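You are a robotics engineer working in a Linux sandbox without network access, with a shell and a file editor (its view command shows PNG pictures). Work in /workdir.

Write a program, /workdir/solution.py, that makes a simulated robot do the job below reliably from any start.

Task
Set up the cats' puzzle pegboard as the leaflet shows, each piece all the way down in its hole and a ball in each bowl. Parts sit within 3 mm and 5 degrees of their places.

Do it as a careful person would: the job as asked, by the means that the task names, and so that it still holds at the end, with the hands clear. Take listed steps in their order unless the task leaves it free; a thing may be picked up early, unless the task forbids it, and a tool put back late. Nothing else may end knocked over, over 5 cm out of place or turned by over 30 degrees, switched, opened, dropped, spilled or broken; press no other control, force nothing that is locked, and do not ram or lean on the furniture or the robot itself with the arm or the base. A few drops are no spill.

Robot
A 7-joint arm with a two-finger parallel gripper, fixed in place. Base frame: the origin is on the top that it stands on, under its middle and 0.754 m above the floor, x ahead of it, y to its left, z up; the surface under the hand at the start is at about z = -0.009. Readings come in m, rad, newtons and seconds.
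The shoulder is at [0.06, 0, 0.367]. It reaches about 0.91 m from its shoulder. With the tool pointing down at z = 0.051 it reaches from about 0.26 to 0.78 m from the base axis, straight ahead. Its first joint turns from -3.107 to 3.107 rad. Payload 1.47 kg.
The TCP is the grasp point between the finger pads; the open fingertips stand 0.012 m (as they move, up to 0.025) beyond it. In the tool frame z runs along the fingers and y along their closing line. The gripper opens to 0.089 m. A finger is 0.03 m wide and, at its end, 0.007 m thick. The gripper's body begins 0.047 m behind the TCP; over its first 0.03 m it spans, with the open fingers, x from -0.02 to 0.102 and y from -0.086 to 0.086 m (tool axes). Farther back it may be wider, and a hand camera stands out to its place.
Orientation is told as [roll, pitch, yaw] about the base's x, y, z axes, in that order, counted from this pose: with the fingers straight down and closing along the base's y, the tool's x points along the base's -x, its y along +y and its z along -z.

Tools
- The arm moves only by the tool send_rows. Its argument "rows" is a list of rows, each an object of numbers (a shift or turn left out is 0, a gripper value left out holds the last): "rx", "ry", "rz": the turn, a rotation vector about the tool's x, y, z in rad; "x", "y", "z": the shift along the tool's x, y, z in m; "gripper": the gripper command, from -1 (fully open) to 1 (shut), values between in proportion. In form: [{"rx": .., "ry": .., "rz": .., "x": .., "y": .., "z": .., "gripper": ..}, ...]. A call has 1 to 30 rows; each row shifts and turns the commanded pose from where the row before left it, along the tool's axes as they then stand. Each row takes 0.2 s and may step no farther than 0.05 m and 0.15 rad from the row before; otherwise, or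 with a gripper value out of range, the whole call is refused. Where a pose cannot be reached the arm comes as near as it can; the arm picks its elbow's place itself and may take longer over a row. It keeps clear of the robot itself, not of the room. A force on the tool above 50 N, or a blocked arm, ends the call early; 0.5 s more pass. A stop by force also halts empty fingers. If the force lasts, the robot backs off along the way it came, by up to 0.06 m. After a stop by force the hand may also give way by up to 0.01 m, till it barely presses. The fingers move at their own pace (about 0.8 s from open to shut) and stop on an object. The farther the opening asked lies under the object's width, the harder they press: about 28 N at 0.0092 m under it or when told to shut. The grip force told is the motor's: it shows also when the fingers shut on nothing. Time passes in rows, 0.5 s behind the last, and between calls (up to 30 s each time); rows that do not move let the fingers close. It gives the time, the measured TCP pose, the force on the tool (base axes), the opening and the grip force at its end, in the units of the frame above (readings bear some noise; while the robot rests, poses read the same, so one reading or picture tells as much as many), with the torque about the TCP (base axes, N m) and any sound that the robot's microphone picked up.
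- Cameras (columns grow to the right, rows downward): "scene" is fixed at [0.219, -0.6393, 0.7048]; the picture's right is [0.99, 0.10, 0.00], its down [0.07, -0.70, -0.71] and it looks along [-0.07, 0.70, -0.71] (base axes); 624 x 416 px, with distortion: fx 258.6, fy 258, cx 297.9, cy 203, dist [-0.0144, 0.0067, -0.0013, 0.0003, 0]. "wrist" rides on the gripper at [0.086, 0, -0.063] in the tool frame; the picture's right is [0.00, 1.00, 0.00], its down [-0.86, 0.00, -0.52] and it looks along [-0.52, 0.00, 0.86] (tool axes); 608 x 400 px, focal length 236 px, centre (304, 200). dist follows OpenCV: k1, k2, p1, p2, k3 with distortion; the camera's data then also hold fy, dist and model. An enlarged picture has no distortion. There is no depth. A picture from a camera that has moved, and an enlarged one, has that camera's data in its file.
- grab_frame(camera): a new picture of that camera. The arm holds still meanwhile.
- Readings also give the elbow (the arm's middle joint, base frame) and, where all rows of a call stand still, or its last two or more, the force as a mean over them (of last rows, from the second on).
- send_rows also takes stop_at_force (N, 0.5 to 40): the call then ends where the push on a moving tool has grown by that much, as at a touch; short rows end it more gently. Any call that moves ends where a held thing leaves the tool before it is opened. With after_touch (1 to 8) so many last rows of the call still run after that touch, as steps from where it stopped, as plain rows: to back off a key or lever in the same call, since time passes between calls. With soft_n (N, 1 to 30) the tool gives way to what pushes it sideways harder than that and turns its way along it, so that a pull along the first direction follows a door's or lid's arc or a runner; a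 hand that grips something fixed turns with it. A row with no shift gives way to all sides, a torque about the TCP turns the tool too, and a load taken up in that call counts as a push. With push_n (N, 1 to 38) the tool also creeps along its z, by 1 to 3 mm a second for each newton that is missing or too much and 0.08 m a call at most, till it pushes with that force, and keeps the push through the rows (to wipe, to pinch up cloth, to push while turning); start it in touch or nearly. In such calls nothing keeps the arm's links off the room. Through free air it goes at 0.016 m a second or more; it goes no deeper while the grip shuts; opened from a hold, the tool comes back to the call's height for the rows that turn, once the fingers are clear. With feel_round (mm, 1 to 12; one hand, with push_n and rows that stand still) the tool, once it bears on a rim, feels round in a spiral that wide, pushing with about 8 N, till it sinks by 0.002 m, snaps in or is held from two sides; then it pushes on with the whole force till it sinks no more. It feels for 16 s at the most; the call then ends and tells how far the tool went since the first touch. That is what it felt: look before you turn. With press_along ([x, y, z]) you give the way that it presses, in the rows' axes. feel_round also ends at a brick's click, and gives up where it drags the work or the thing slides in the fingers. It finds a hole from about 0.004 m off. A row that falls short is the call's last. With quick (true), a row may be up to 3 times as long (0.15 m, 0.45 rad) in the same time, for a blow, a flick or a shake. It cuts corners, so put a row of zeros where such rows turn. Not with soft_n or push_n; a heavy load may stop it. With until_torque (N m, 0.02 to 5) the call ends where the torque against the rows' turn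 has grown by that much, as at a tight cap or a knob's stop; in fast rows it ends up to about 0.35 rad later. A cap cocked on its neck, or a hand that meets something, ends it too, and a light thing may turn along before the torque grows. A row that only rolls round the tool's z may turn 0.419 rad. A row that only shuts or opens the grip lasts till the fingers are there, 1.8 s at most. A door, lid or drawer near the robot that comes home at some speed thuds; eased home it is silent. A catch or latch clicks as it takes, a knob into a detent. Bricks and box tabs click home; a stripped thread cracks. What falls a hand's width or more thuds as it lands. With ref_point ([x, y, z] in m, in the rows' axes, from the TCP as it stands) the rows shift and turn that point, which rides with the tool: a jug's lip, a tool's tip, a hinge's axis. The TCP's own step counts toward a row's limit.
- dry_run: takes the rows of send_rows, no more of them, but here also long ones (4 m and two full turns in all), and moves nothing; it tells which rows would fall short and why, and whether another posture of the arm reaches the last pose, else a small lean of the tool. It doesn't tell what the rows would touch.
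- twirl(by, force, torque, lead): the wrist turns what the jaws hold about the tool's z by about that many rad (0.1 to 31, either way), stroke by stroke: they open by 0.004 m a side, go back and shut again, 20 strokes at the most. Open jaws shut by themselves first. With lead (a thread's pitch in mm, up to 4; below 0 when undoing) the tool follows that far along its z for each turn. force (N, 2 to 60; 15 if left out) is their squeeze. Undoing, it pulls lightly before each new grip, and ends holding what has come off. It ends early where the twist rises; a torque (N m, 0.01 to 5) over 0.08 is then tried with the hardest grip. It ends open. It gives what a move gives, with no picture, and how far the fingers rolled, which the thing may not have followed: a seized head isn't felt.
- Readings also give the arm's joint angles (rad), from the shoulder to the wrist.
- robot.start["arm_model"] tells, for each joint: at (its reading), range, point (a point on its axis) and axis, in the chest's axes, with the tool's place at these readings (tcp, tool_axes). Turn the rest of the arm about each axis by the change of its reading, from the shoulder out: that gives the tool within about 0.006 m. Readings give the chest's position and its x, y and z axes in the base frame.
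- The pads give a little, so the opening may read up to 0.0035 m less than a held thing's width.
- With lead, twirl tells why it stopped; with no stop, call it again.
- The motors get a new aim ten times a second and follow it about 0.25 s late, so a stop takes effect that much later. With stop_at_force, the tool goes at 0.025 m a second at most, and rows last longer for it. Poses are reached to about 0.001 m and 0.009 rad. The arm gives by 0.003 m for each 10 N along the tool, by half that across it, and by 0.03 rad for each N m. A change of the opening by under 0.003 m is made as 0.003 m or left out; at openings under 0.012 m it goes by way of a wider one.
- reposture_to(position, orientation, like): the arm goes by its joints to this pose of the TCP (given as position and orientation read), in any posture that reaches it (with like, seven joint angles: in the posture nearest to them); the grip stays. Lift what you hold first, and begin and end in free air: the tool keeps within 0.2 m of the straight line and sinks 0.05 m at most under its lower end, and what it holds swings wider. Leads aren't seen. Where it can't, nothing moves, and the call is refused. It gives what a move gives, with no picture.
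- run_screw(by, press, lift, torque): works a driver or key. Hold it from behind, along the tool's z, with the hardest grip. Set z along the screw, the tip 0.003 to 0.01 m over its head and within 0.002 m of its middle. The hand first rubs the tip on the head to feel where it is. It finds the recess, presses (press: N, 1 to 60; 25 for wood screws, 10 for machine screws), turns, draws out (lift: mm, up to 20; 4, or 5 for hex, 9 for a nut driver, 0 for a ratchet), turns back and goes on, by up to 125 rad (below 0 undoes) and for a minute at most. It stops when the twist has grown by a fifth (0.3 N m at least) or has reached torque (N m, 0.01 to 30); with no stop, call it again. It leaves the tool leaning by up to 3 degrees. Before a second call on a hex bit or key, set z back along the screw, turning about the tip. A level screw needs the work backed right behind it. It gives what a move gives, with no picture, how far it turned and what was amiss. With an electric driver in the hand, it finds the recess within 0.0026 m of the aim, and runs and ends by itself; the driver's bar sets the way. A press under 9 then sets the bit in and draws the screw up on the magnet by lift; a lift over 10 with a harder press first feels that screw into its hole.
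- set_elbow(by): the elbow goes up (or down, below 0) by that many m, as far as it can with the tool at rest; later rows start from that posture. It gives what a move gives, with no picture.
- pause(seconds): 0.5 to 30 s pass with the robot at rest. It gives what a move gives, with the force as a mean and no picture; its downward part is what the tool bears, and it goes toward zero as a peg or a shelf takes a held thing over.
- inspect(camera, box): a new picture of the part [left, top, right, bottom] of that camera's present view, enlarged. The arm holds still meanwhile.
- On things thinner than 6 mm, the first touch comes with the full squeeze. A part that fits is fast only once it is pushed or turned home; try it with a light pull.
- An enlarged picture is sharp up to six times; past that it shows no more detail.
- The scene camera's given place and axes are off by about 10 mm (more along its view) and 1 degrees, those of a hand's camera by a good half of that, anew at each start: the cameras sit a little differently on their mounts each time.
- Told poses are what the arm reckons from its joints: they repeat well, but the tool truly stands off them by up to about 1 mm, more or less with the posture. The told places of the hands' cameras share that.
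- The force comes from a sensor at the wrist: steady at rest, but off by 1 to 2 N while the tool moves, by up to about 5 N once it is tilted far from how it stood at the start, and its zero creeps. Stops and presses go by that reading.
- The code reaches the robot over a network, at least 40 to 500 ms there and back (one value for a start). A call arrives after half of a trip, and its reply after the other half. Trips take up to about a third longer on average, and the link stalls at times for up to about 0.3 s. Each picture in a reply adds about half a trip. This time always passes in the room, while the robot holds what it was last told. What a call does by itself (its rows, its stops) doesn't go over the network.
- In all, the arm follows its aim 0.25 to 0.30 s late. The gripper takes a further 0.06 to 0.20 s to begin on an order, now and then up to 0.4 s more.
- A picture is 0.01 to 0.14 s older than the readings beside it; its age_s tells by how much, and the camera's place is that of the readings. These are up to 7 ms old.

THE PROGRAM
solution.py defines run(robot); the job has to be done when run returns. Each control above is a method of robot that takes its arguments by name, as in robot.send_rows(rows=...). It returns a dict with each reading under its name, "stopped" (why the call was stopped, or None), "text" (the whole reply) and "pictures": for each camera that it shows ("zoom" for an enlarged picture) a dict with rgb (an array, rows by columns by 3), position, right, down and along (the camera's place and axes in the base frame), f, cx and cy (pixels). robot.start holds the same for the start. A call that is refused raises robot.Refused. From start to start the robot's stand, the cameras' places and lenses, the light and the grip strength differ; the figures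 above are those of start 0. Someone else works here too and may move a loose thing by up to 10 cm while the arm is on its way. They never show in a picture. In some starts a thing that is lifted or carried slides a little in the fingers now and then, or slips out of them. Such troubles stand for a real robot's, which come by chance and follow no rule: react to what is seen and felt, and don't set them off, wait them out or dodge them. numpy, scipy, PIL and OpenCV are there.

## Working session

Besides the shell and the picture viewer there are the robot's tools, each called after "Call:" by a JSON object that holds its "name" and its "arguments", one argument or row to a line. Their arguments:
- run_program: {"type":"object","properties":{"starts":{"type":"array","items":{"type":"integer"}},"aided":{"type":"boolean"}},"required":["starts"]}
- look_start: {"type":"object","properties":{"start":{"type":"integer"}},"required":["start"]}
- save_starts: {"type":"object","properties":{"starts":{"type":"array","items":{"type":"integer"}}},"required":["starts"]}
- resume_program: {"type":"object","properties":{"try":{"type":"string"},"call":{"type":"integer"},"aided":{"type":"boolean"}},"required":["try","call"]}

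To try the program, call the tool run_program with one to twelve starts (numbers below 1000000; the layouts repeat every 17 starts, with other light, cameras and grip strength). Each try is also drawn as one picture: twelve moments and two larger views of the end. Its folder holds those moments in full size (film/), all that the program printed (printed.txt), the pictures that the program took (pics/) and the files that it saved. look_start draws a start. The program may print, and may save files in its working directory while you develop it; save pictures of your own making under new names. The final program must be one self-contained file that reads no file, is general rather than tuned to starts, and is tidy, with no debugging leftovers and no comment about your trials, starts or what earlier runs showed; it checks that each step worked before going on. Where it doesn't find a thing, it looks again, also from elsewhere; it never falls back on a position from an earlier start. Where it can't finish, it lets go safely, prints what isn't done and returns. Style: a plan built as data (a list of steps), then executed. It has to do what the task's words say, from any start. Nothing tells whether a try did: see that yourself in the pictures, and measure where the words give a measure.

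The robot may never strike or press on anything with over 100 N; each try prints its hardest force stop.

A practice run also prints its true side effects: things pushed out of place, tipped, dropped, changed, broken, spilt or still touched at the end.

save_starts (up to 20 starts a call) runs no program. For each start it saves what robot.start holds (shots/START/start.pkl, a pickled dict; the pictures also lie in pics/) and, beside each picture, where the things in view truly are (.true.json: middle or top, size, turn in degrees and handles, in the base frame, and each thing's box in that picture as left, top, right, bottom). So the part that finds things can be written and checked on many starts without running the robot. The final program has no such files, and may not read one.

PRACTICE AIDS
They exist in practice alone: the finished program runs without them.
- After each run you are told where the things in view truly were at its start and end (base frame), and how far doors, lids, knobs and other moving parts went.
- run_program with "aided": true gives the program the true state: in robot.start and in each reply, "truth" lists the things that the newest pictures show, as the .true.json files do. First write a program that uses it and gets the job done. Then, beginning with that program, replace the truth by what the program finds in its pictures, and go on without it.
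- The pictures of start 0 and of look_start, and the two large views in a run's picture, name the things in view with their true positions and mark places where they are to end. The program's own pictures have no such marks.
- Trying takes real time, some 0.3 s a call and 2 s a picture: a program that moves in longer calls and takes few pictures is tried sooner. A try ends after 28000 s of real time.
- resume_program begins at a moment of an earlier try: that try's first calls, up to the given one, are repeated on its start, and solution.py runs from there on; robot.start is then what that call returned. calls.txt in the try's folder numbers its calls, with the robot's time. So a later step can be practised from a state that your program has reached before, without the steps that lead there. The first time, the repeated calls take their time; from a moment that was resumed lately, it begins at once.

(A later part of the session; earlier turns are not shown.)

Call:
{"name": "run_program", "arguments": {
  "starts": [170,171,172,173,174,175,176,177,182,183,184,185],
  "aided": true
}}

```text
start 170: the program ran to its end; ended at 1223 s after 653 calls; force stops 0; side effects: none; picture: runs/025_start170/film.png
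truly, at the start (base frame, m): wavy rib middle [0.549, 0.051, 0.024], turned -132.0 degrees; wavy rib middle [0.176, -0.367, 0.024], turned -132.0 degrees; short cone middle [0.067, -0.189, 0.026], turned -132.0 degrees; short cone middle [0.027, -0.234, 0.026], turned -132.0 degrees; short cone middle [-0.013, -0.278, 0.026], turned -132.0 degrees; paw bowl middle [0.462, 0.059, 0.027], turned -132.0 degrees; paw bowl middle [0.479, 0.146, 0.027], turned -132.0 degrees; paw bowl middle [0.563, 0.173, 0.027], turned -132.0 degrees; arched tunnel middle [0.127, -0.323, 0.034], turned -132.0 degrees; tall cone middle [0.114, -0.231, 0.038], turned -132.0 degrees; tall cone middle [0.074, -0.275, 0.038], turned -132.0 degrees; tall cone middle [0.034, -0.32, 0.038], turned -132.0 degrees; toadstool peg middle [0.404, 0.107, 0.034], turned -132.0 degrees; rattle ball middle [0.379, 0.169, 0.02], turned -132.0 degrees; rattle ball middle [0.42, 0.215, 0.02], turned -132.0 degrees; rattle ball middle [0.461, 0.262, 0.02], turned -132.0 degrees
truly, at the end (base frame, m): wavy rib middle [0.295, 0.035, 0.028], turned -132.0 degrees; wavy rib middle [0.302, -0.078, 0.028], turned -42.0 degrees; short cone middle [0.196, -0.197, 0.03], turned -84.0 degrees; short cone middle [0.248, -0.138, 0.03], turned 66.0 degrees; short cone middle [0.305, -0.134, 0.03], turned -126.0 degrees; paw bowl middle [0.382, 0.012, 0.031], turned -138.0 degrees; paw bowl middle [0.441, -0.041, 0.031], turned -156.0 degrees; paw bowl middle [0.388, -0.1, 0.031], turned -167.0 degrees; arched tunnel middle [0.162, -0.114, 0.038], turned 48.0 degrees; tall cone middle [0.255, -0.25, 0.042], turned -107.0 degrees; tall cone middle [0.308, -0.19, 0.042], turned -68.0 degrees; tall cone middle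 [0.252, -0.194, 0.042], turned -98.0 degrees; toadstool peg middle [0.328, -0.047, 0.038], turned -114.0 degrees; rattle ball middle [0.382, 0.012, 0.039], turned 26.0 degrees; rattle ball middle [0.388, -0.1, 0.039], turned 149.0 degrees; rattle ball middle [0.441, -0.041, 0.039], turned -176.0 degrees
[91] PRINT The arched tunnel: it is not in the fingers.
[123] PRINT The arched tunnel: the fingers met something on their way to it.
[182] PRINT The arched tunnel: it is not in the fingers.
[653] PRINT All 16 pieces sit where the leaflet shows them.

start 171: the program ran to its end; ended at 347 s after 111 calls; force stops 0; side effects: none; picture: runs/025_start171/film.png
truly, at the start (base frame, m): wavy rib middle [0.547, 0.086, 0.028], turned -129.0 degrees; wavy rib middle [0.192, -0.347, 0.028], turned -129.0 degrees; short cone middle [0.076, -0.173, 0.03], turned -129.0 degrees; short cone middle [0.038, -0.22, 0.03], turned -129.0 degrees; short cone middle [0.0, -0.266, 0.03], turned -129.0 degrees; paw bowl middle [0.46, 0.09, 0.031], turned -129.0 degrees; paw bowl middle [0.474, 0.178, 0.031], turned -129.0 degrees; paw bowl middle [0.557, 0.208, 0.031], turned -129.0 degrees; arched tunnel middle [0.142, -0.305, 0.038], turned -129.0 degrees; tall cone middle [0.124, -0.213, 0.042], turned -129.0 degrees; tall cone middle [0.086, -0.26, 0.042], turned -129.0 degrees; tall cone middle [0.048, -0.306, 0.042], turned -129.0 degrees; toadstool peg middle [0.4, 0.136, 0.038], turned -129.0 degrees; rattle ball middle [0.373, 0.197, 0.024], turned -129.0 degrees; rattle ball middle [0.412, 0.245, 0.024], turned -129.0 degrees; rattle ball middle [0.452, 0.293, 0.024], turned -129.0 degrees
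truly, at the end (base frame, m): wavy rib middle [0.294, 0.062, 0.032], turned -129.0 degrees; wavy rib middle [0.306, -0.051, 0.032], turned -39.0 degrees; short cone middle [0.076, -0.173, 0.03], turned -129.0 degrees; short cone middle [0.038, -0.22, 0.03], turned -129.0 degrees; short cone middle [0.0, -0.266, 0.03], turned -129.0 degrees; paw bowl middle [0.46, 0.09, 0.031], turned -129.0 degrees; paw bowl middle [0.474, 0.178, 0.031], turned -129.0 degrees; paw bowl middle [0.557, 0.208, 0.031], turned -129.0 degrees; arched tunnel middle [0.142, -0.305, 0.038], turned -129.0 degrees; tall cone middle [0.124, -0.213, 0.042], turned -129.0 degrees; tall cone middle [0.086, -0.26, 0.042], turned -129.0 degrees; tall cone middle [0.048, -0.306, 0.042], turned -129.0 degrees; toadstool peg middle [0.4, 0.136, 0.038], turned -129.0 degrees; rattle ball middle [0.373, 0.197, 0.024], turned -129.0 degrees; rattle ball middle [0.412, 0.245, 0.024], turned -129.0 degrees; rattle ball middle [0.452, 0.293, 0.024], turned -129.0 degrees
[111] PRINT Stopped: the step 'tunnel and ribs' could not be finished. Not done: arched tunnel at column 7, row 1; tall cone at column 6, row 5; tall cone at co

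start 172: the program ran to its end; ended at 762 s after 513 calls; force stops 0; side effects: none; picture: runs/025_start172/film.png
truly, at the start (base frame, m): wavy rib middle [0.407, 0.359, 0.021], turned -94.0 degrees; wavy rib middle [0.368, -0.2, 0.021], turned -94.0 degrees; short cone middle [0.172, -0.126, 0.023], turned -94.0 degrees; short cone middle [0.168, -0.186, 0.023], turned -94.0 degrees; short cone middle [0.164, -0.246, 0.023], turned -94.0 degrees; paw bowl middle [0.333, 0.312, 0.024], turned -94.0 degrees; paw bowl middle [0.294, 0.391, 0.024], turned -94.0 degrees; paw bowl middle [0.344, 0.464, 0.024], turned -94.0 degrees; arched tunnel middle [0.303, -0.195, 0.031], turned -94.0 degrees; tall cone middle [0.235, -0.13, 0.035], turned -94.0 degrees; tall cone middle [0.231, -0.19, 0.035], turned -94.0 degrees; tall cone middle [0.227, -0.25, 0.035], turned -94.0 degrees; toadstool peg middle [0.258, 0.314, 0.031], turned -94.0 degrees; rattle ball middle [0.2, 0.348, 0.018], turned -94.0 degrees; rattle ball middle [0.205, 0.41, 0.018], turned -94.0 degrees; rattle ball middle [0.209, 0.472, 0.018], turned -94.0 degrees
truly, at the end (base frame, m): wavy rib middle [0.215, 0.193, 0.026], turned -94.0 degrees; wavy rib middle [0.289, 0.107, 0.026], turned -4.0 degrees; short cone middle [0.278, -0.052, 0.028], turned -44.0 degrees; short cone middle [0.283, 0.027, 0.028], turned -63.0 degrees; short cone middle [0.326, 0.065, 0.028], turned 56.0 degrees; paw bowl middle [0.372, 0.141, 0.029], turned -120.0 degrees; paw bowl middle [0.297, 0.227, 0.029], turned -109.0 degrees; paw bowl middle [0.377, 0.221, 0.029], turned -117.0 degrees; arched tunnel middle [0.201, -0.007, 0.036], turned -94.0 degrees; tall cone middle [0.358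, -0.058, 0.04], turned -39.0 degrees; tall cone middle [0.321, -0.015, 0.04], turned -19.0 degrees; tall cone middle [0.364, 0.022, 0.04], turned -34.0 degrees; toadstool peg middle [0.292, 0.147, 0.036], turned -74.0 degrees; rattle ball middle [0.297, 0.227, 0.037], turned 120.0 degrees; rattle ball middle [0.377, 0.221, 0.037], turned -129.0 degrees; rattle ball middle [0.372, 0.141, 0.037], turned -120.0 degrees
[513] PRINT All 16 pieces sit where the leaflet shows them.

start 173: the program ran to its end; ended at 1126 s after 580 calls; force stops 0; side effects: none; picture: runs/025_start173/film.png
truly, at the start (base frame, m): wavy rib middle [0.383, 0.281, 0.025], turned -91.0 degrees; wavy rib middle [0.376, -0.279, 0.025], turned -91.0 degrees; short cone middle [0.177, -0.216, 0.027], turned -91.0 degrees; short cone middle [0.176, -0.276, 0.027], turned -91.0 degrees; short cone middle [0.175, -0.336, 0.027], turned -91.0 degrees; paw bowl middle [0.312, 0.23, 0.028], turned -91.0 degrees; paw bowl middle [0.268, 0.307, 0.028], turned -91.0 degrees; paw bowl middle [0.314, 0.382, 0.028], turned -91.0 degrees; arched tunnel middle [0.311, -0.278, 0.035], turned -91.0 degrees; tall cone middle [0.24, -0.217, 0.039], turned -91.0 degrees; tall cone middle [0.239, -0.277, 0.039], turned -91.0 degrees; tall cone middle [0.238, -0.337, 0.039], turned -91.0 degrees; toadstool peg middle [0.237, 0.228, 0.035], turned -91.0 degrees; rattle ball middle [0.178, 0.259, 0.021], turned -91.0 degrees; rattle ball middle [0.179, 0.321, 0.021], turned -91.0 degrees; rattle ball middle [0.179, 0.383, 0.021], turned -91.0 degrees
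truly, at the end (base frame, m): wavy rib middle [0.283, 0.026, 0.029], turned 178.0 degrees; wavy rib middle [0.206, 0.109, 0.029], turned 87.0 degrees; short cone middle [0.28, -0.055, 0.031], turned -88.0 degrees; short cone middle [0.276, -0.135, 0.031], turned -166.0 degrees; short cone middle [0.321, -0.016, 0.031], turned -109.0 degrees; paw bowl middle [0.288, 0.145, 0.032], turned -96.0 degrees; paw bowl middle [0.365, 0.062, 0.032], turned -120.0 degrees; paw bowl middle [0.368, 0.142, 0.032], turned -122.0 degrees; arched tunnel middle [0.198, -0.091, 0.039], turned -92.0 degrees; tall cone middle [0.318, -0.096, 0.043], turned -61.0 degrees; tall cone middle [0.359, -0.058, 0.043], turned -45.0 degrees; tall cone middle [0.356, -0.138, 0.043], turned -38.0 degrees; toadstool peg middle [0.285, 0.065, 0.039], turned -67.0 degrees; rattle ball middle [0.288, 0.145, 0.04], turned 158.0 degrees; rattle ball middle [0.368, 0.142, 0.04], turned -135.0 degrees; rattle ball middle [0.365, 0.062, 0.04], turned -153.0 degrees
[276] PRINT The short cone: it is not in the fingers.
[580] PRINT All 16 pieces sit where the leaflet shows them.

start 174: the program ran to its end; ended at 572 s after 404 calls; force stops 0; side effects: none; picture: runs/025_start174/film.png
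truly, at the start (base frame, m): wavy rib middle [0.742, -0.389, 0.022], turned 175.0 degrees; wavy rib middle [0.184, -0.34, 0.022], turned 175.0 degrees; short cone middle [0.262, -0.146, 0.024], turned 175.0 degrees; short cone middle [0.202, -0.14, 0.024], turned 175.0 degrees; short cone middle [0.142, -0.135, 0.024], turned 175.0 degrees; paw bowl middle [0.696, -0.314, 0.025], turned 175.0 degrees; paw bowl middle [0.776, -0.276, 0.025], turned 175.0 degrees; paw bowl middle [0.848, -0.328, 0.025], turned 175.0 degrees; arched tunnel middle [0.19, -0.275, 0.032], turned 175.0 degrees; tall cone middle [0.256, -0.208, 0.036], turned 175.0 degrees; tall cone middle [0.196, -0.203, 0.036], turned 175.0 degrees; tall cone middle [0.136, -0.198, 0.036], turned 175.0 degrees; toadstool peg middle [0.7, -0.239, 0.032], turned 175.0 degrees; rattle ball middle [0.735, -0.182, 0.018], turned 175.0 degrees; rattle ball middle [0.797, -0.188, 0.018], turned 175.0 degrees; rattle ball middle [0.859, -0.193, 0.018], turned 175.0 degrees
truly, at the end (base frame, m): wavy rib middle [0.492, -0.266, 0.026], turned 85.0 degrees; wavy rib middle [0.579, -0.194, 0.026], turned 175.0 degrees; short cone middle [0.449, -0.303, 0.028], turned -157.0 degrees; short cone middle [0.413, -0.259, 0.028], turned 168.0 degrees; short cone middle [0.333, -0.253, 0.028], turned -169.0 degrees; paw bowl middle [0.612, -0.277, 0.029], turned 174.0 degrees; paw bowl middle [0.605, -0.357, 0.029], turned 163.0 degrees; paw bowl middle [0.526, -0.35, 0.029], turned 176.0 degrees; arched tunnel middle [0.38, -0.177, 0.036], turned 175.0 degrees; tall cone middle [0.37, -0.296, 0.04], turned 164.0 degrees; tall cone middle [0.406, -0.34, 0.04], turned -173.0 degrees; tall cone middle [0.326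, -0.333, 0.04], turned -92.0 degrees; toadstool peg middle [0.532, -0.27, 0.036], turned -164.0 degrees; rattle ball middle [0.612, -0.277, 0.037], turned 152.0 degrees; rattle ball middle [0.605, -0.357, 0.037], turned 169.0 degrees; rattle ball middle [0.526, -0.35, 0.037], turned 162.0 degrees
[404] PRINT All 16 pieces sit where the leaflet shows them.

start 175: the program ran to its end; ended at 735 s after 521 calls; force stops 0; side effects: none; picture: runs/025_start175/film.png
truly, at the start (base frame, m): wavy rib middle [0.399, 0.27, 0.023], turned -94.0 degrees; wavy rib middle [0.36, -0.288, 0.023], turned -94.0 degrees; short cone middle [0.165, -0.215, 0.025], turned -94.0 degrees; short cone middle [0.161, -0.274, 0.025], turned -94.0 degrees; short cone middle [0.156, -0.334, 0.025], turned -94.0 degrees; paw bowl middle [0.326, 0.223, 0.026], turned -94.0 degrees; paw bowl middle [0.286, 0.302, 0.026], turned -94.0 degrees; paw bowl middle [0.337, 0.375, 0.026], turned -94.0 degrees; arched tunnel middle [0.295, -0.284, 0.033], turned -94.0 degrees; tall cone middle [0.228, -0.219, 0.037], turned -94.0 degrees; tall cone middle [0.223, -0.279, 0.037], turned -94.0 degrees; tall cone middle [0.219, -0.339, 0.037], turned -94.0 degrees; toadstool peg middle [0.251, 0.226, 0.033], turned -94.0 degrees; rattle ball middle [0.193, 0.26, 0.019], turned -94.0 degrees; rattle ball middle [0.198, 0.322, 0.019], turned -94.0 degrees; rattle ball middle [0.202, 0.383, 0.019], turned -94.0 degrees
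truly, at the end (base frame, m): wavy rib middle [0.284, 0.018, 0.027], turned 175.0 degrees; wavy rib middle [0.21, 0.104, 0.027], turned 86.0 degrees; short cone middle [0.321, -0.025, 0.029], turned -20.0 degrees; short cone middle [0.278, -0.061, 0.029], turned -114.0 degrees; short cone middle [0.271, -0.141, 0.029], turned -9.0 degrees; paw bowl middle [0.373, 0.132, 0.03], turned -112.0 degrees; paw bowl middle [0.293, 0.138, 0.03], turned -116.0 degrees; paw bowl middle [0.366, 0.052, 0.03], turned -153.0 degrees; arched tunnel middle [0.195, -0.095, 0.037], turned 85.0 degrees; tall cone middle [0.357, -0.067, 0.041], turned -39.0 degrees; tall cone middle [0.315, -0.105, 0.041], turned -58.0 degrees; tall cone middle [0.351, -0.148, 0.041], turned -41.0 degrees; toadstool peg middle [0.287, 0.059, 0.037], turned -70.0 degrees; rattle ball middle [0.293, 0.138, 0.038], turned -125.0 degrees; rattle ball middle [0.373, 0.132, 0.038], turned -61.0 degrees; rattle ball middle [0.366, 0.052, 0.038], turned -134.0 degrees
[521] PRINT All 16 pieces sit where the leaflet shows them.

start 176: the program ran to its end; ended at 691 s after 412 calls; force stops 0; side effects: none; picture: runs/025_start176/film.png
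truly, at the start (base frame, m): wavy rib middle [0.477, 0.042, 0.023], turned -123.0 degrees; wavy rib middle [0.169, -0.425, 0.023], turned -123.0 degrees; short cone middle [0.035, -0.265, 0.025], turned -123.0 degrees; short cone middle [0.002, -0.315, 0.025], turned -123.0 degrees; short cone middle [-0.031, -0.365, 0.025], turned -123.0 degrees; paw bowl middle [0.39, 0.037, 0.026], turned -123.0 degrees; paw bowl middle [0.395, 0.126, 0.026], turned -123.0 degrees; paw bowl middle [0.474, 0.164, 0.026], turned -123.0 degrees; arched tunnel middle [0.115, -0.389, 0.033], turned -123.0 degrees; tall cone middle [0.088, -0.3, 0.037], turned -123.0 degrees; tall cone middle [0.055, -0.35, 0.037], turned -123.0 degrees; tall cone middle [0.022, -0.4, 0.037], turned -123.0 degrees; toadstool peg middle [0.326, 0.076, 0.033], turned -123.0 degrees; rattle ball middle [0.292, 0.134, 0.019], turned -123.0 degrees; rattle ball middle [0.327, 0.186, 0.019], turned -123.0 degrees; rattle ball middle [0.361, 0.238, 0.019], turned -123.0 degrees
truly, at the end (base frame, m): wavy rib middle [0.251, -0.12, 0.027], turned 146.0 degrees; wavy rib middle [0.228, -0.008, 0.027], turned 57.0 degrees; short cone middle [0.206, -0.186, 0.029], turned -94.0 degrees; short cone middle [0.261, -0.175, 0.029], turned -109.0 degrees; short cone middle [0.162, -0.253, 0.029], turned -73.0 degrees; paw bowl middle [0.317, -0.02, 0.03], turned -134.0 degrees; paw bowl middle [0.339, -0.13, 0.03], turned -154.0 degrees; paw bowl middle [0.384, -0.063, 0.03], turned -157.0 degrees; arched tunnel middle [0.117, -0.175, 0.037], turned 56.0 degrees; tall cone middle [0.273, -0.231, 0.041], turned -71.0 degrees; tall cone middle [0.218, -0.241, 0.041], turned -75.0 degrees; tall cone middle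 [0.229, -0.297, 0.041], turned -103.0 degrees; toadstool peg middle [0.272, -0.086, 0.037], turned -88.0 degrees; rattle ball middle [0.317, -0.02, 0.038], turned -103.0 degrees; rattle ball middle [0.384, -0.063, 0.038], turned -165.0 degrees; rattle ball middle [0.339, -0.13, 0.038], turned -142.0 degrees
[412] PRINT All 16 pieces sit where the leaflet shows them.

start 177: the program ran to its end; ended at 792 s after 426 calls; force stops 0; side effects: none; picture: runs/025_start177/film.png
truly, at the start (base frame, m): wavy rib middle [0.434, 0.194, 0.025], turned -104.0 degrees; wavy rib middle [0.296, -0.349, 0.025], turned -104.0 degrees; short cone middle [0.117, -0.242, 0.027], turned -104.0 degrees; short cone middle [0.103, -0.3, 0.027], turned -104.0 degrees; short cone middle [0.088, -0.358, 0.027], turned -104.0 degrees; paw bowl middle [0.354, 0.16, 0.028], turned -104.0 degrees; paw bowl middle [0.329, 0.245, 0.028], turned -104.0 degrees; paw bowl middle [0.391, 0.308, 0.028], turned -104.0 degrees; arched tunnel middle [0.233, -0.333, 0.035], turned -104.0 degrees; tall cone middle [0.178, -0.257, 0.039], turned -104.0 degrees; tall cone middle [0.164, -0.315, 0.039], turned -104.0 degrees; tall cone middle [0.149, -0.374, 0.039], turned -104.0 degrees; toadstool peg middle [0.28, 0.176, 0.035], turned -104.0 degrees; rattle ball middle [0.23, 0.22, 0.021], turned -104.0 degrees; rattle ball middle [0.245, 0.28, 0.021], turned -104.0 degrees; rattle ball middle [0.26, 0.34, 0.021], turned -104.0 degrees
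truly, at the end (base frame, m): wavy rib middle [0.275, -0.034, 0.029], turned 165.0 degrees; wavy rib middle [0.216, 0.063, 0.029], turned 76.0 degrees; short cone middle [0.235, -0.189, 0.031], turned -45.0 degrees; short cone middle [0.255, -0.112, 0.031], turned -126.0 degrees; short cone middle [0.304, -0.083, 0.031], turned -68.0 degrees; paw bowl middle [0.381, 0.063, 0.032], turned -123.0 degrees; paw bowl middle [0.304, 0.082, 0.032], turned -128.0 degrees; paw bowl middle [0.362, -0.015, 0.032], turned -164.0 degrees; arched tunnel middle [0.167, -0.131, 0.039], turned -104.0 degrees; tall cone middle [0.284, -0.16, 0.043], turned -45.0 degrees; tall cone middle [0.333, -0.131, 0.043], turned -73.0 degrees; tall cone middle [0.313, -0.208, 0.043], turned -68.0 degrees; toadstool peg middle [0.284, 0.005, 0.039], turned -67.0 degrees; rattle ball middle [0.304, 0.082, 0.04], turned -138.0 degrees; rattle ball middle [0.381, 0.063, 0.04], turned -153.0 degrees; rattle ball middle [0.362, -0.015, 0.04], turned -167.0 degrees
[426] PRINT All 16 pieces sit where the leaflet shows them.

start 182: the program ran to its end; ended at 653 s after 417 calls; force stops 0; side effects: none; picture: runs/025_start182/film.png
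truly, at the start (base frame, m): wavy rib middle [0.396, 0.154, 0.027], turned -97.0 degrees; wavy rib middle [0.328, -0.402, 0.027], turned -97.0 degrees; short cone middle [0.137, -0.319, 0.029], turned -97.0 degrees; short cone middle [0.13, -0.378, 0.029], turned -97.0 degrees; short cone middle [0.123, -0.438, 0.029], turned -97.0 degrees; paw bowl middle [0.32, 0.11, 0.03], turned -97.0 degrees; paw bowl middle [0.284, 0.191, 0.03], turned -97.0 degrees; paw bowl middle [0.338, 0.261, 0.03], turned -97.0 degrees; arched tunnel middle [0.264, -0.394, 0.037], turned -97.0 degrees; tall cone middle [0.2, -0.326, 0.041], turned -97.0 degrees; tall cone middle [0.192, -0.386, 0.041], turned -97.0 degrees; tall cone middle [0.185, -0.445, 0.041], turned -97.0 degrees; toadstool peg middle [0.245, 0.116, 0.037], turned -97.0 degrees; rattle ball middle [0.189, 0.153, 0.024], turned -97.0 degrees; rattle ball middle [0.197, 0.215, 0.024], turned -97.0 degrees; rattle ball middle [0.204, 0.277, 0.024], turned -97.0 degrees
truly, at the end (base frame, m): wavy rib middle [0.196, -0.004, 0.032], turned -97.0 degrees; wavy rib middle [0.266, -0.093, 0.032], turned -7.0 degrees; short cone middle [0.256, -0.172, 0.034], turned -53.0 degrees; short cone middle [0.301, -0.138, 0.034], turned -74.0 degrees; short cone middle [0.246, -0.252, 0.034], turned -129.0 degrees; paw bowl middle [0.359, 0.017, 0.035], turned -117.0 degrees; paw bowl middle [0.28, 0.027, 0.035], turned -175.0 degrees; paw bowl middle [0.35, -0.063, 0.035], turned -123.0 degrees; arched tunnel middle [0.172, -0.202, 0.042], turned -97.0 degrees; tall cone middle [0.291, -0.217, 0.046], turned -43.0 degrees; tall cone middle [0.336, -0.182, 0.046], turned -74.0 degrees; tall cone middle [0.326, -0.261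, 0.046], turned -53.0 degrees; toadstool peg middle [0.271, -0.053, 0.042], turned 173.0 degrees; rattle ball middle [0.35, -0.063, 0.043], turned -114.0 degrees; rattle ball middle [0.359, 0.017, 0.043], turned 24.0 degrees; rattle ball middle [0.28, 0.027, 0.043], turned -96.0 degrees
[417] PRINT All 16 pieces sit where the leaflet shows them.

start 183: the program ran to its end; ended at 758 s after 443 calls; force stops 0; side effects: none; picture: runs/025_start183/film.png
truly, at the start (base frame, m): wavy rib middle [0.414, -0.669, 0.027], turned 150.0 degrees; wavy rib middle [-0.069, -0.386, 0.027], turned 150.0 degrees; short cone middle [0.083, -0.244, 0.029], turned 150.0 degrees; short cone middle [0.032, -0.214, 0.029], turned 150.0 degrees; short cone middle [-0.02, -0.184, 0.029], turned 150.0 degrees; paw bowl middle [0.405, -0.582, 0.03], turned 150.0 degrees; paw bowl middle [0.493, -0.582, 0.03], turned 150.0 degrees; paw bowl middle [0.536, -0.659, 0.03], turned 150.0 degrees; arched tunnel middle [-0.036, -0.33, 0.037], turned 150.0 degrees; tall cone middle [0.052, -0.298, 0.041], turned 150.0 degrees; tall cone middle [0.0, -0.268, 0.041], turned 150.0 degrees; tall cone middle [-0.052, -0.238, 0.041], turned 150.0 degrees; toadstool peg middle [0.44, -0.516, 0.037], turned 150.0 degrees; rattle ball middle [0.496, -0.479, 0.023], turned 150.0 degrees; rattle ball middle [0.55, -0.51, 0.023], turned 150.0 degrees; rattle ball middle [0.603, -0.542, 0.023], turned 150.0 degrees
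truly, at the end (base frame, m): wavy rib middle [0.24, -0.452, 0.031], turned 59.0 degrees; wavy rib middle [0.35, -0.423, 0.031], turned 150.0 degrees; short cone middle [0.186, -0.467, 0.033], turned -140.0 degrees; short cone middle [0.171, -0.412, 0.033], turned 97.0 degrees; short cone middle [0.102, -0.372, 0.033], turned 164.0 degrees; paw bowl middle [0.344, -0.513, 0.034], turned 148.0 degrees; paw bowl middle [0.304, -0.582, 0.034], turned 135.0 degrees; paw bowl middle [0.235, -0.541, 0.034], turned 132.0 degrees; arched tunnel middle [0.177, -0.323, 0.041], turned 149.0 degrees; tall cone middle [0.131, -0.481, 0.045], turned 145.0 degrees; tall cone middle [0.117, -0.426, 0.045], turned 126.0 degrees; tall cone middle [0.062, -0.44, 0.045], turned 175.0 degrees; toadstool peg middle [0.275, -0.472, 0.041], turned -178.0 degrees; rattle ball middle [0.344, -0.513, 0.042], turned -173.0 degrees; rattle ball middle [0.304, -0.582, 0.042], turned 121.0 degrees; rattle ball middle [0.235, -0.541, 0.042], turned 129.0 degrees
[443] PRINT All 16 pieces sit where the leaflet shows them.

start 184: the program ran to its end; ended at 556 s after 388 calls; force stops 0; side effects: none; picture: runs/025_start184/film.png
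truly, at the start (base frame, m): wavy rib middle [0.6, -0.512, 0.026], turned 168.0 degrees; wavy rib middle [0.052, -0.395, 0.026], turned 168.0 degrees; short cone middle [0.152, -0.212, 0.028], turned 168.0 degrees; short cone middle [0.094, -0.199, 0.028], turned 168.0 degrees; short cone middle [0.035, -0.187, 0.028], turned 168.0 degrees; paw bowl middle [0.563, -0.433, 0.029], turned 168.0 degrees; paw bowl middle [0.647, -0.404, 0.029], turned 168.0 degrees; paw bowl middle [0.712, -0.464, 0.029], turned 168.0 degrees; arched tunnel middle [0.066, -0.331, 0.036], turned 168.0 degrees; tall cone middle [0.139, -0.274, 0.04], turned 168.0 degrees; tall cone middle [0.081, -0.261, 0.04], turned 168.0 degrees; tall cone middle [0.022, -0.248, 0.04], turned 168.0 degrees; toadstool peg middle [0.576, -0.359, 0.036], turned 168.0 degrees; rattle ball middle [0.618, -0.306, 0.022], turned 168.0 degrees; rattle ball middle [0.679, -0.319, 0.022], turned 168.0 degrees; rattle ball middle [0.739, -0.332, 0.022], turned 168.0 degrees
truly, at the end (base frame, m): wavy rib middle [0.366, -0.36, 0.03], turned 78.0 degrees; wavy rib middle [0.462, -0.299, 0.03], turned 168.0 degrees; short cone middle [0.319, -0.391, 0.032], turned -137.0 degrees; short cone middle [0.288, -0.344, 0.032], turned -168.0 degrees; short cone middle [0.21, -0.327, 0.032], turned 170.0 degrees; paw bowl middle [0.484, -0.385, 0.033], turned 167.0 degrees; paw bowl middle [0.468, -0.464, 0.033], turned 154.0 degrees; paw bowl middle [0.389, -0.447, 0.033], turned 150.0 degrees; arched tunnel middle [0.266, -0.257, 0.04], turned 168.0 degrees; tall cone middle [0.241, -0.374, 0.044], turned -167.0 degrees; tall cone middle [0.272, -0.422, 0.044], turned 160.0 degrees; tall cone middle [0.193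, -0.405, 0.044], turned 179.0 degrees; toadstool peg middle [0.406, -0.369, 0.04], turned -160.0 degrees; rattle ball middle [0.484, -0.385, 0.041], turned -168.0 degrees; rattle ball middle [0.468, -0.464, 0.041], turned 146.0 degrees; rattle ball middle [0.389, -0.447, 0.041], turned 159.0 degrees
[388] PRINT All 16 pieces sit where the leaflet shows them.

start 185: the program ran to its end; ended at 779 s after 484 calls; force stops 0; side effects: none; picture: runs/025_start185/film.png
truly, at the start (base frame, m): wavy rib middle [0.73, -0.402, 0.02], turned 175.0 degrees; wavy rib middle [0.173, -0.349, 0.02], turned 175.0 degrees; short cone middle [0.251, -0.156, 0.022], turned 175.0 degrees; short cone middle [0.192, -0.15, 0.022], turned 175.0 degrees; short cone middle [0.132, -0.144, 0.022], turned 175.0 degrees; paw bowl middle [0.685, -0.327, 0.023], turned 175.0 degrees; paw bowl middle [0.765, -0.29, 0.023], turned 175.0 degrees; paw bowl middle [0.836, -0.342, 0.023], turned 175.0 degrees; arched tunnel middle [0.179, -0.285, 0.03], turned 175.0 degrees; tall cone middle [0.245, -0.219, 0.034], turned 175.0 degrees; tall cone middle [0.186, -0.213, 0.034], turned 175.0 degrees; tall cone middle [0.126, -0.207, 0.034], turned 175.0 degrees; toadstool peg middle [0.689, -0.252, 0.03], turned 175.0 degrees; rattle ball middle [0.725, -0.196, 0.016], turned 175.0 degrees; rattle ball middle [0.786, -0.201, 0.016], turned 175.0 degrees; rattle ball middle [0.848, -0.207, 0.016], turned 175.0 degrees
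truly, at the end (base frame, m): wavy rib middle [0.482, -0.278, 0.024], turned 85.0 degrees; wavy rib middle [0.568, -0.206, 0.024], turned 175.0 degrees; short cone middle [0.438, -0.314, 0.026], turned -72.0 degrees; short cone middle [0.402, -0.271, 0.026], turned -115.0 degrees; short cone middle [0.322, -0.264, 0.026], turned -137.0 degrees; paw bowl middle [0.601, -0.29, 0.027], turned 174.0 degrees; paw bowl middle [0.593, -0.369, 0.027], turned 164.0 degrees; paw bowl middle [0.514, -0.362, 0.027], turned 174.0 degrees; arched tunnel middle [0.369, -0.187, 0.034], turned 174.0 degrees; tall cone middle [0.394, -0.35, 0.038], turned 163.0 degrees; tall cone middle [0.358, -0.307, 0.038], turned 128.0 degrees; tall cone middle [0.314, -0.343, 0.038], turned -166.0 degrees; toadstool peg middle [0.521, -0.282, 0.034], turned -150.0 degrees; rattle ball middle [0.601, -0.29, 0.035], turned 55.0 degrees; rattle ball middle [0.593, -0.369, 0.035], turned 155.0 degrees; rattle ball middle [0.514, -0.362, 0.035], turned -172.0 degrees
[199] PRINT The short cone: it is not in the fingers.
[320] PRINT The toadstool peg: it is not where it was seen.
[484] PRINT All 16 pieces sit where the leaflet shows them.
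```

```bash
cd /workdir && export OMP_NUM_THREADS=1 OPENBLAS_NUM_THREADS=1 && python dev/check.py 025; grep -vE "any" runs/025_start171/log.txt | cut -c1-230 | sed -n 1,60p
```

```text
170 L0 OK  worst xy/z/deg [2.2 0.3 0.3]  calls 653 setbacks 4 transfers 23 short 3
171 L1 BAD worst xy/z/deg [0.9 0.3 0.4] arched tunnel at column 7, row 1 [213.3   4.3   0.4]; tall cone at column 6, row 5 [198.4   4.3   0. ]; tall cone at column 7, row 4 [142.7   4.3   0. ] calls 111 setbacks 0 transfers 2 short 0
172 L2 OK  worst xy/z/deg [1.3 0.7 0. ]  calls 513 setbacks 0 transfers 17 short 1
173 L3 BAD worst xy/z/deg [3.  0.3 0. ] arched tunnel at column 7, row 1 [5.5 0.3 1.3]; wavy rib at column 2, row 1 [7.6 0.3 2.3]; wavy rib at column 4, row 3 [4.8 0.3 1.3] calls 580 setbacks 1 transfers 19 short 5
174 L4 OK  worst xy/z/deg [1.4 0.3 0. ]  calls 404 setbacks 0 transfers 16 short 0
175 L5 BAD worst xy/z/deg [2.9 0.3 1. ] toadstool peg at column 3, row 3 [3.  0.3 0. ]; paw bowl at column 1, row 3 [3.2 0.3 0. ]; paw bowl at column 1, row 5 [3.4 0.3 0. ] calls 521 setbacks 0 transfers 16 short 0
176 L6 OK  worst xy/z/deg [1.3 0.3 0.6]  calls 412 setbacks 0 transfers 16 short 0
177 L7 OK  worst xy/z/deg [1.9 0.3 0.7]  calls 426 setbacks 0 transfers 16 short 1
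182 L12 OK  worst xy/z/deg [1.4 0.7 0.1]  calls 417 setbacks 0 transfers 16 short 0
183 L13 OK  worst xy/z/deg [1.4 0.3 0.7]  calls 443 setbacks 0 transfers 16 short 1
184 L14 OK  worst xy/z/deg [1.4 0.3 0.1]  calls 388 setbacks 0 transfers 16 short 1
185 L15 OK  worst xy/z/deg [1.2 0.3 0.6]  calls 484 setbacks 2 transfers 19 short 1
[10] leaflet 16 473.304
[13] calibrate [ 0.     -0.     -0.     -0.0064 -0.0027 -0.0019  0.2943 -0.0663  0.0258 -2.2645] [39] 0.057
[16] calibrate [ 0.0027 -0.0004  0.0008 -0.0068 -0.0032 -0.002   0.2916 -0.0663  0.0252 -2.2646] [39, 35] 0.073
[19] calibrate [ 0.0021 -0.0005  0.0013 -0.0056 -0.001  -0.0065  0.2918 -0.0666  0.0246 -2.2592] [39, 35, 37] 0.081
[22] calibrate [ 0.0017 -0.0007  0.0017 -0.0047 -0.0007 -0.0076  0.2921 -0.0669  0.0242 -2.2582] [39, 35, 37, 38] 0.118
[25] calibrate [ 0.0015 -0.0004  0.0017 -0.0039  0.0012 -0.0121  0.2919 -0.0668  0.0242 -2.2533] [39, 35, 37, 37, 34] 0.129
[28] calibrate [ 0.0014 -0.0004  0.0019 -0.004   0.0013 -0.0116  0.2919 -0.0668  0.0241 -2.2538] [39, 35, 37, 37, 34, 37] 0.133
[34] calibrate [ 0.0016 -0.0005  0.0019 -0.0041  0.     -0.0084  0.2919 -0.0668  0.024  -2.2572] [39, 35, 37, 38, 34, 37, 15, 21] 0.14
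[53] found paw bowl [0.92 0.91 0.88 0.67] | err [-1.  -0.2 -0.5] tilt 0/0
[56] transfer wavy rib cost [0.29 0.02 0.  ] pick [0.16 0.49 0.05 0.   0.   0.79] drop [0.23 0.24 0.06 0.   0.   0.72]
[61] measure wavy rib 0.93 [ 0.9 -0.4  0. ] 0.002 h 0.4 | err [ 0.2  0.1 -0.2] tilt 0/0
[63] gripped 0.0184 0.0181 27.8 [-0.43  0.69  0.13] [-0.1 -0.1  0.2]
[68] sight [-0.3 -0.3 -0.4] [0.1 0.4 1.3] 0.94 | err [ 0.  -0.5 -0.8] tilt 0/0
[70]    at [ 0.2 -0.1 -0.1  0. ] [ 0.  -0.2  0.7]
[70]    at [ 0.2 -0.1 -0.1  0. ] [ 0.  -0.2  0.7]
[74] measure wavy rib 0.9 [0.2 0.1 0. ] 0.0 h -0.1 | err [-0.4 -0.6 -0.2] tilt 0/0
[74] rests [0.1 0.4 0. ] board [ 0.1 -0.3 -0. ]
[75] transfer wavy rib cost [0.38 0.06 0.01] pick [-1.23  0.38  0.06  0.14  0.11 -0.92] drop [-0.22  0.26  0.06  0.06  0.16 -0.36]
[80] measure wavy rib 0.92 [-0.  -0.3  0. ] 0.0 h -0.3 | err [-0.2  0.2 -0.2] tilt 0/0
[83] gripped 0.0184 0.0178 27.5 [ 1.29 -0.94 -0.37] [-0.3  0.4 -0.3]
[88] sight [-0.6 -1.2 -0.1] [-1.2  0.8  1.2] 0.94 | err [-1.3  0.5 -0.2] tilt 1/2
[90]    at [-0.5 -0.3 10.2  0. ] [-0.7  0.1 -0.4]
[91] >> 205.1 ['the tool went since the first touch: [0.0002, 0.0004, 0.0]', 'stopped in row 3: it sank and bears again, or is held from two sides; the commanded pose is now the measured o']
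[93] sight [0.  0.7 0.4] [-0.5  0.1 -0.1] 0.94 | err [-1.1  0.1 -0.8] tilt 1/1
[93]    at [-0.1  0.   0.3  0. ] [-2.57  0.03  6.19]
[97] measure wavy rib 0.96 [0.1 0.  0. ] 0.002 h -0.5 | err [-1.3 -0.3 -0.2] tilt 0/0
[97] rests [ 0.1  0.1 -0.2] board [-0.  -0.   0.2]
[111] STOP Traceback (most recent call last):
  File "solution.py", line 2162, in run
    job.carry_out(step)
    ~~~~~~~~~~~~~^^^^^^
  File "solution.py", line 2154, in carry_out
    raise Setback(f"the step '{step.title}' could not be finished")
<run_path>.Setback: the step 'tunnel and ribs' could not be finished

[111] PRINT Stopped: the step 'tunnel and ribs' could not be finished. Not done: arched tunnel at column 7, row 1; tall cone at column 6, row 5; tall cone at column 7, row 4; tall cone at column 8, row 5; short cone at column 5, r
[111] real 809 cpu 355
```

View /workdir/runs/025_start171/film.png

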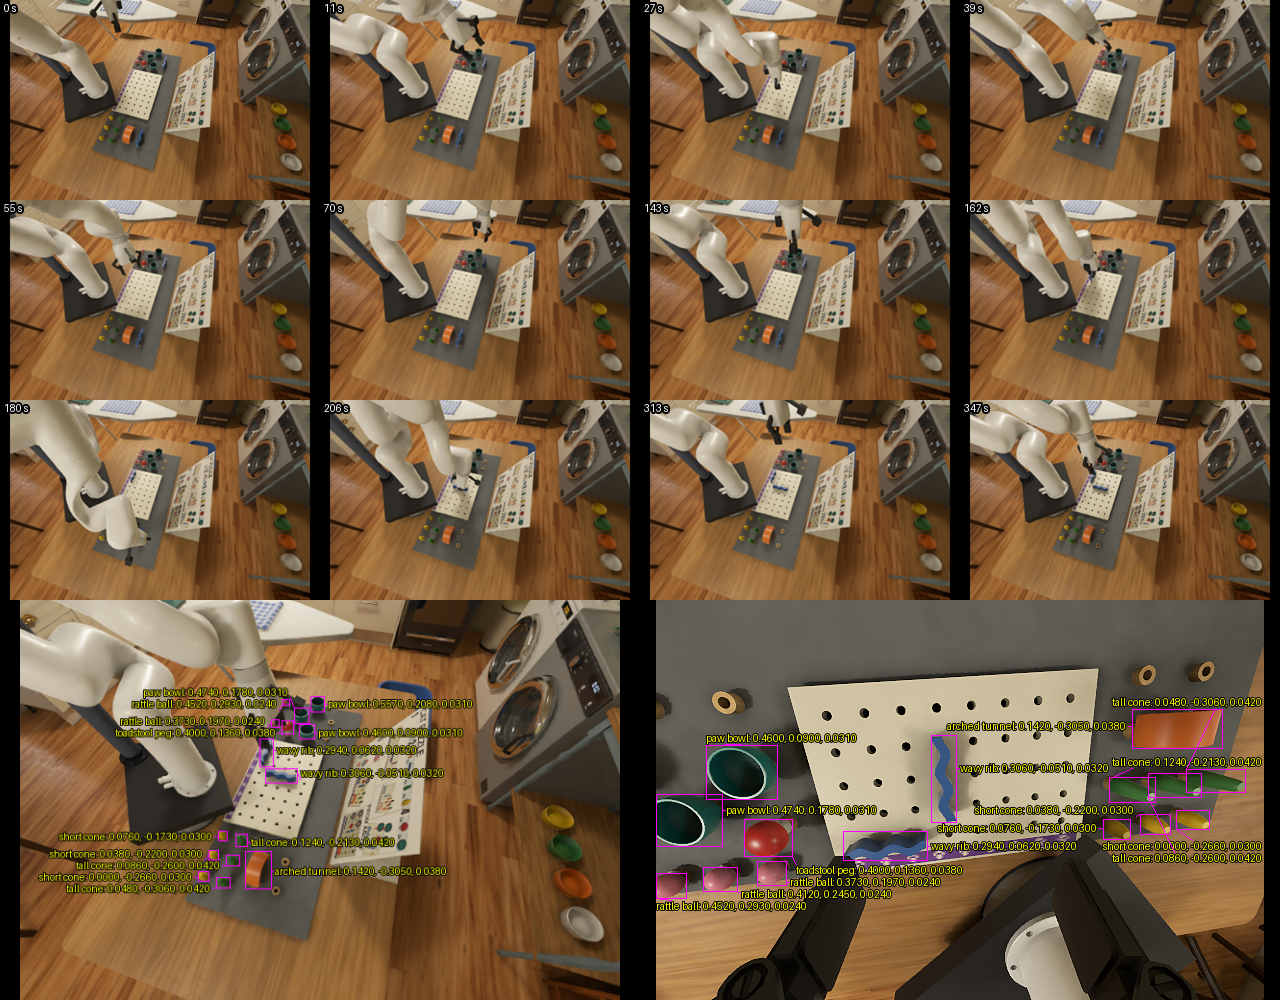

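```bash
cd /workdir && ls && ls src dev && wc -l src/*.py && ls runs | tail -20 && ls shots
```

```text
dev
mk.sh
pics
runs
shots
solution.py
src
src_014
start0
tmp
dev:
base.py
cal0.py
call.py
check.py
colset.py
colstat.py
drift.py
drops.py
e1.py
e10.py
e11.py
e12.py
e13.py
e2.py
e3.py
e4.py
e5.py
e6.py
e7.py
e8.py
e9.py
ed.py
find_show.py
find_test.py
hand_set.py
hand_test.py
insstat.py
kit.py
lint.py
model_fit.py
moves.py
multi.py
rec.py
show.py
simcase.py
simdrop.py
simplan.py
tail.py
tl.py
viz.py
why.py

src:
10_models.py
20_arm.py
30_board.py
40_pieces.py
45_leaflet.py
50_plan.py
55_grasp.py
60_job.py
   362 src/10_models.py
   143 src/20_arm.py
   225 src/30_board.py
   236 src/40_pieces.py
   113 src/45_leaflet.py
   167 src/50_plan.py
   381 src/55_grasp.py
   541 src/60_job.py
  2168 total
024_start0
024_start10
024_start12
024_start13
024_start14
024_start15
024_start2
024_start6
025_start170
025_start171
025_start172
025_start173
025_start174
025_start175
025_start176
025_start177
025_start182
025_start183
025_start184
025_start185
0
1
10
100
1003
1018
102
11
117
12
13
134
14
15
16
2
200
201
202
203
204
205
206
207
208
209
210
211
212
213
214
215
216
217
218
219
3
34
4
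5
500004
500019
51
6
66
68
7
8
83
85
9
```

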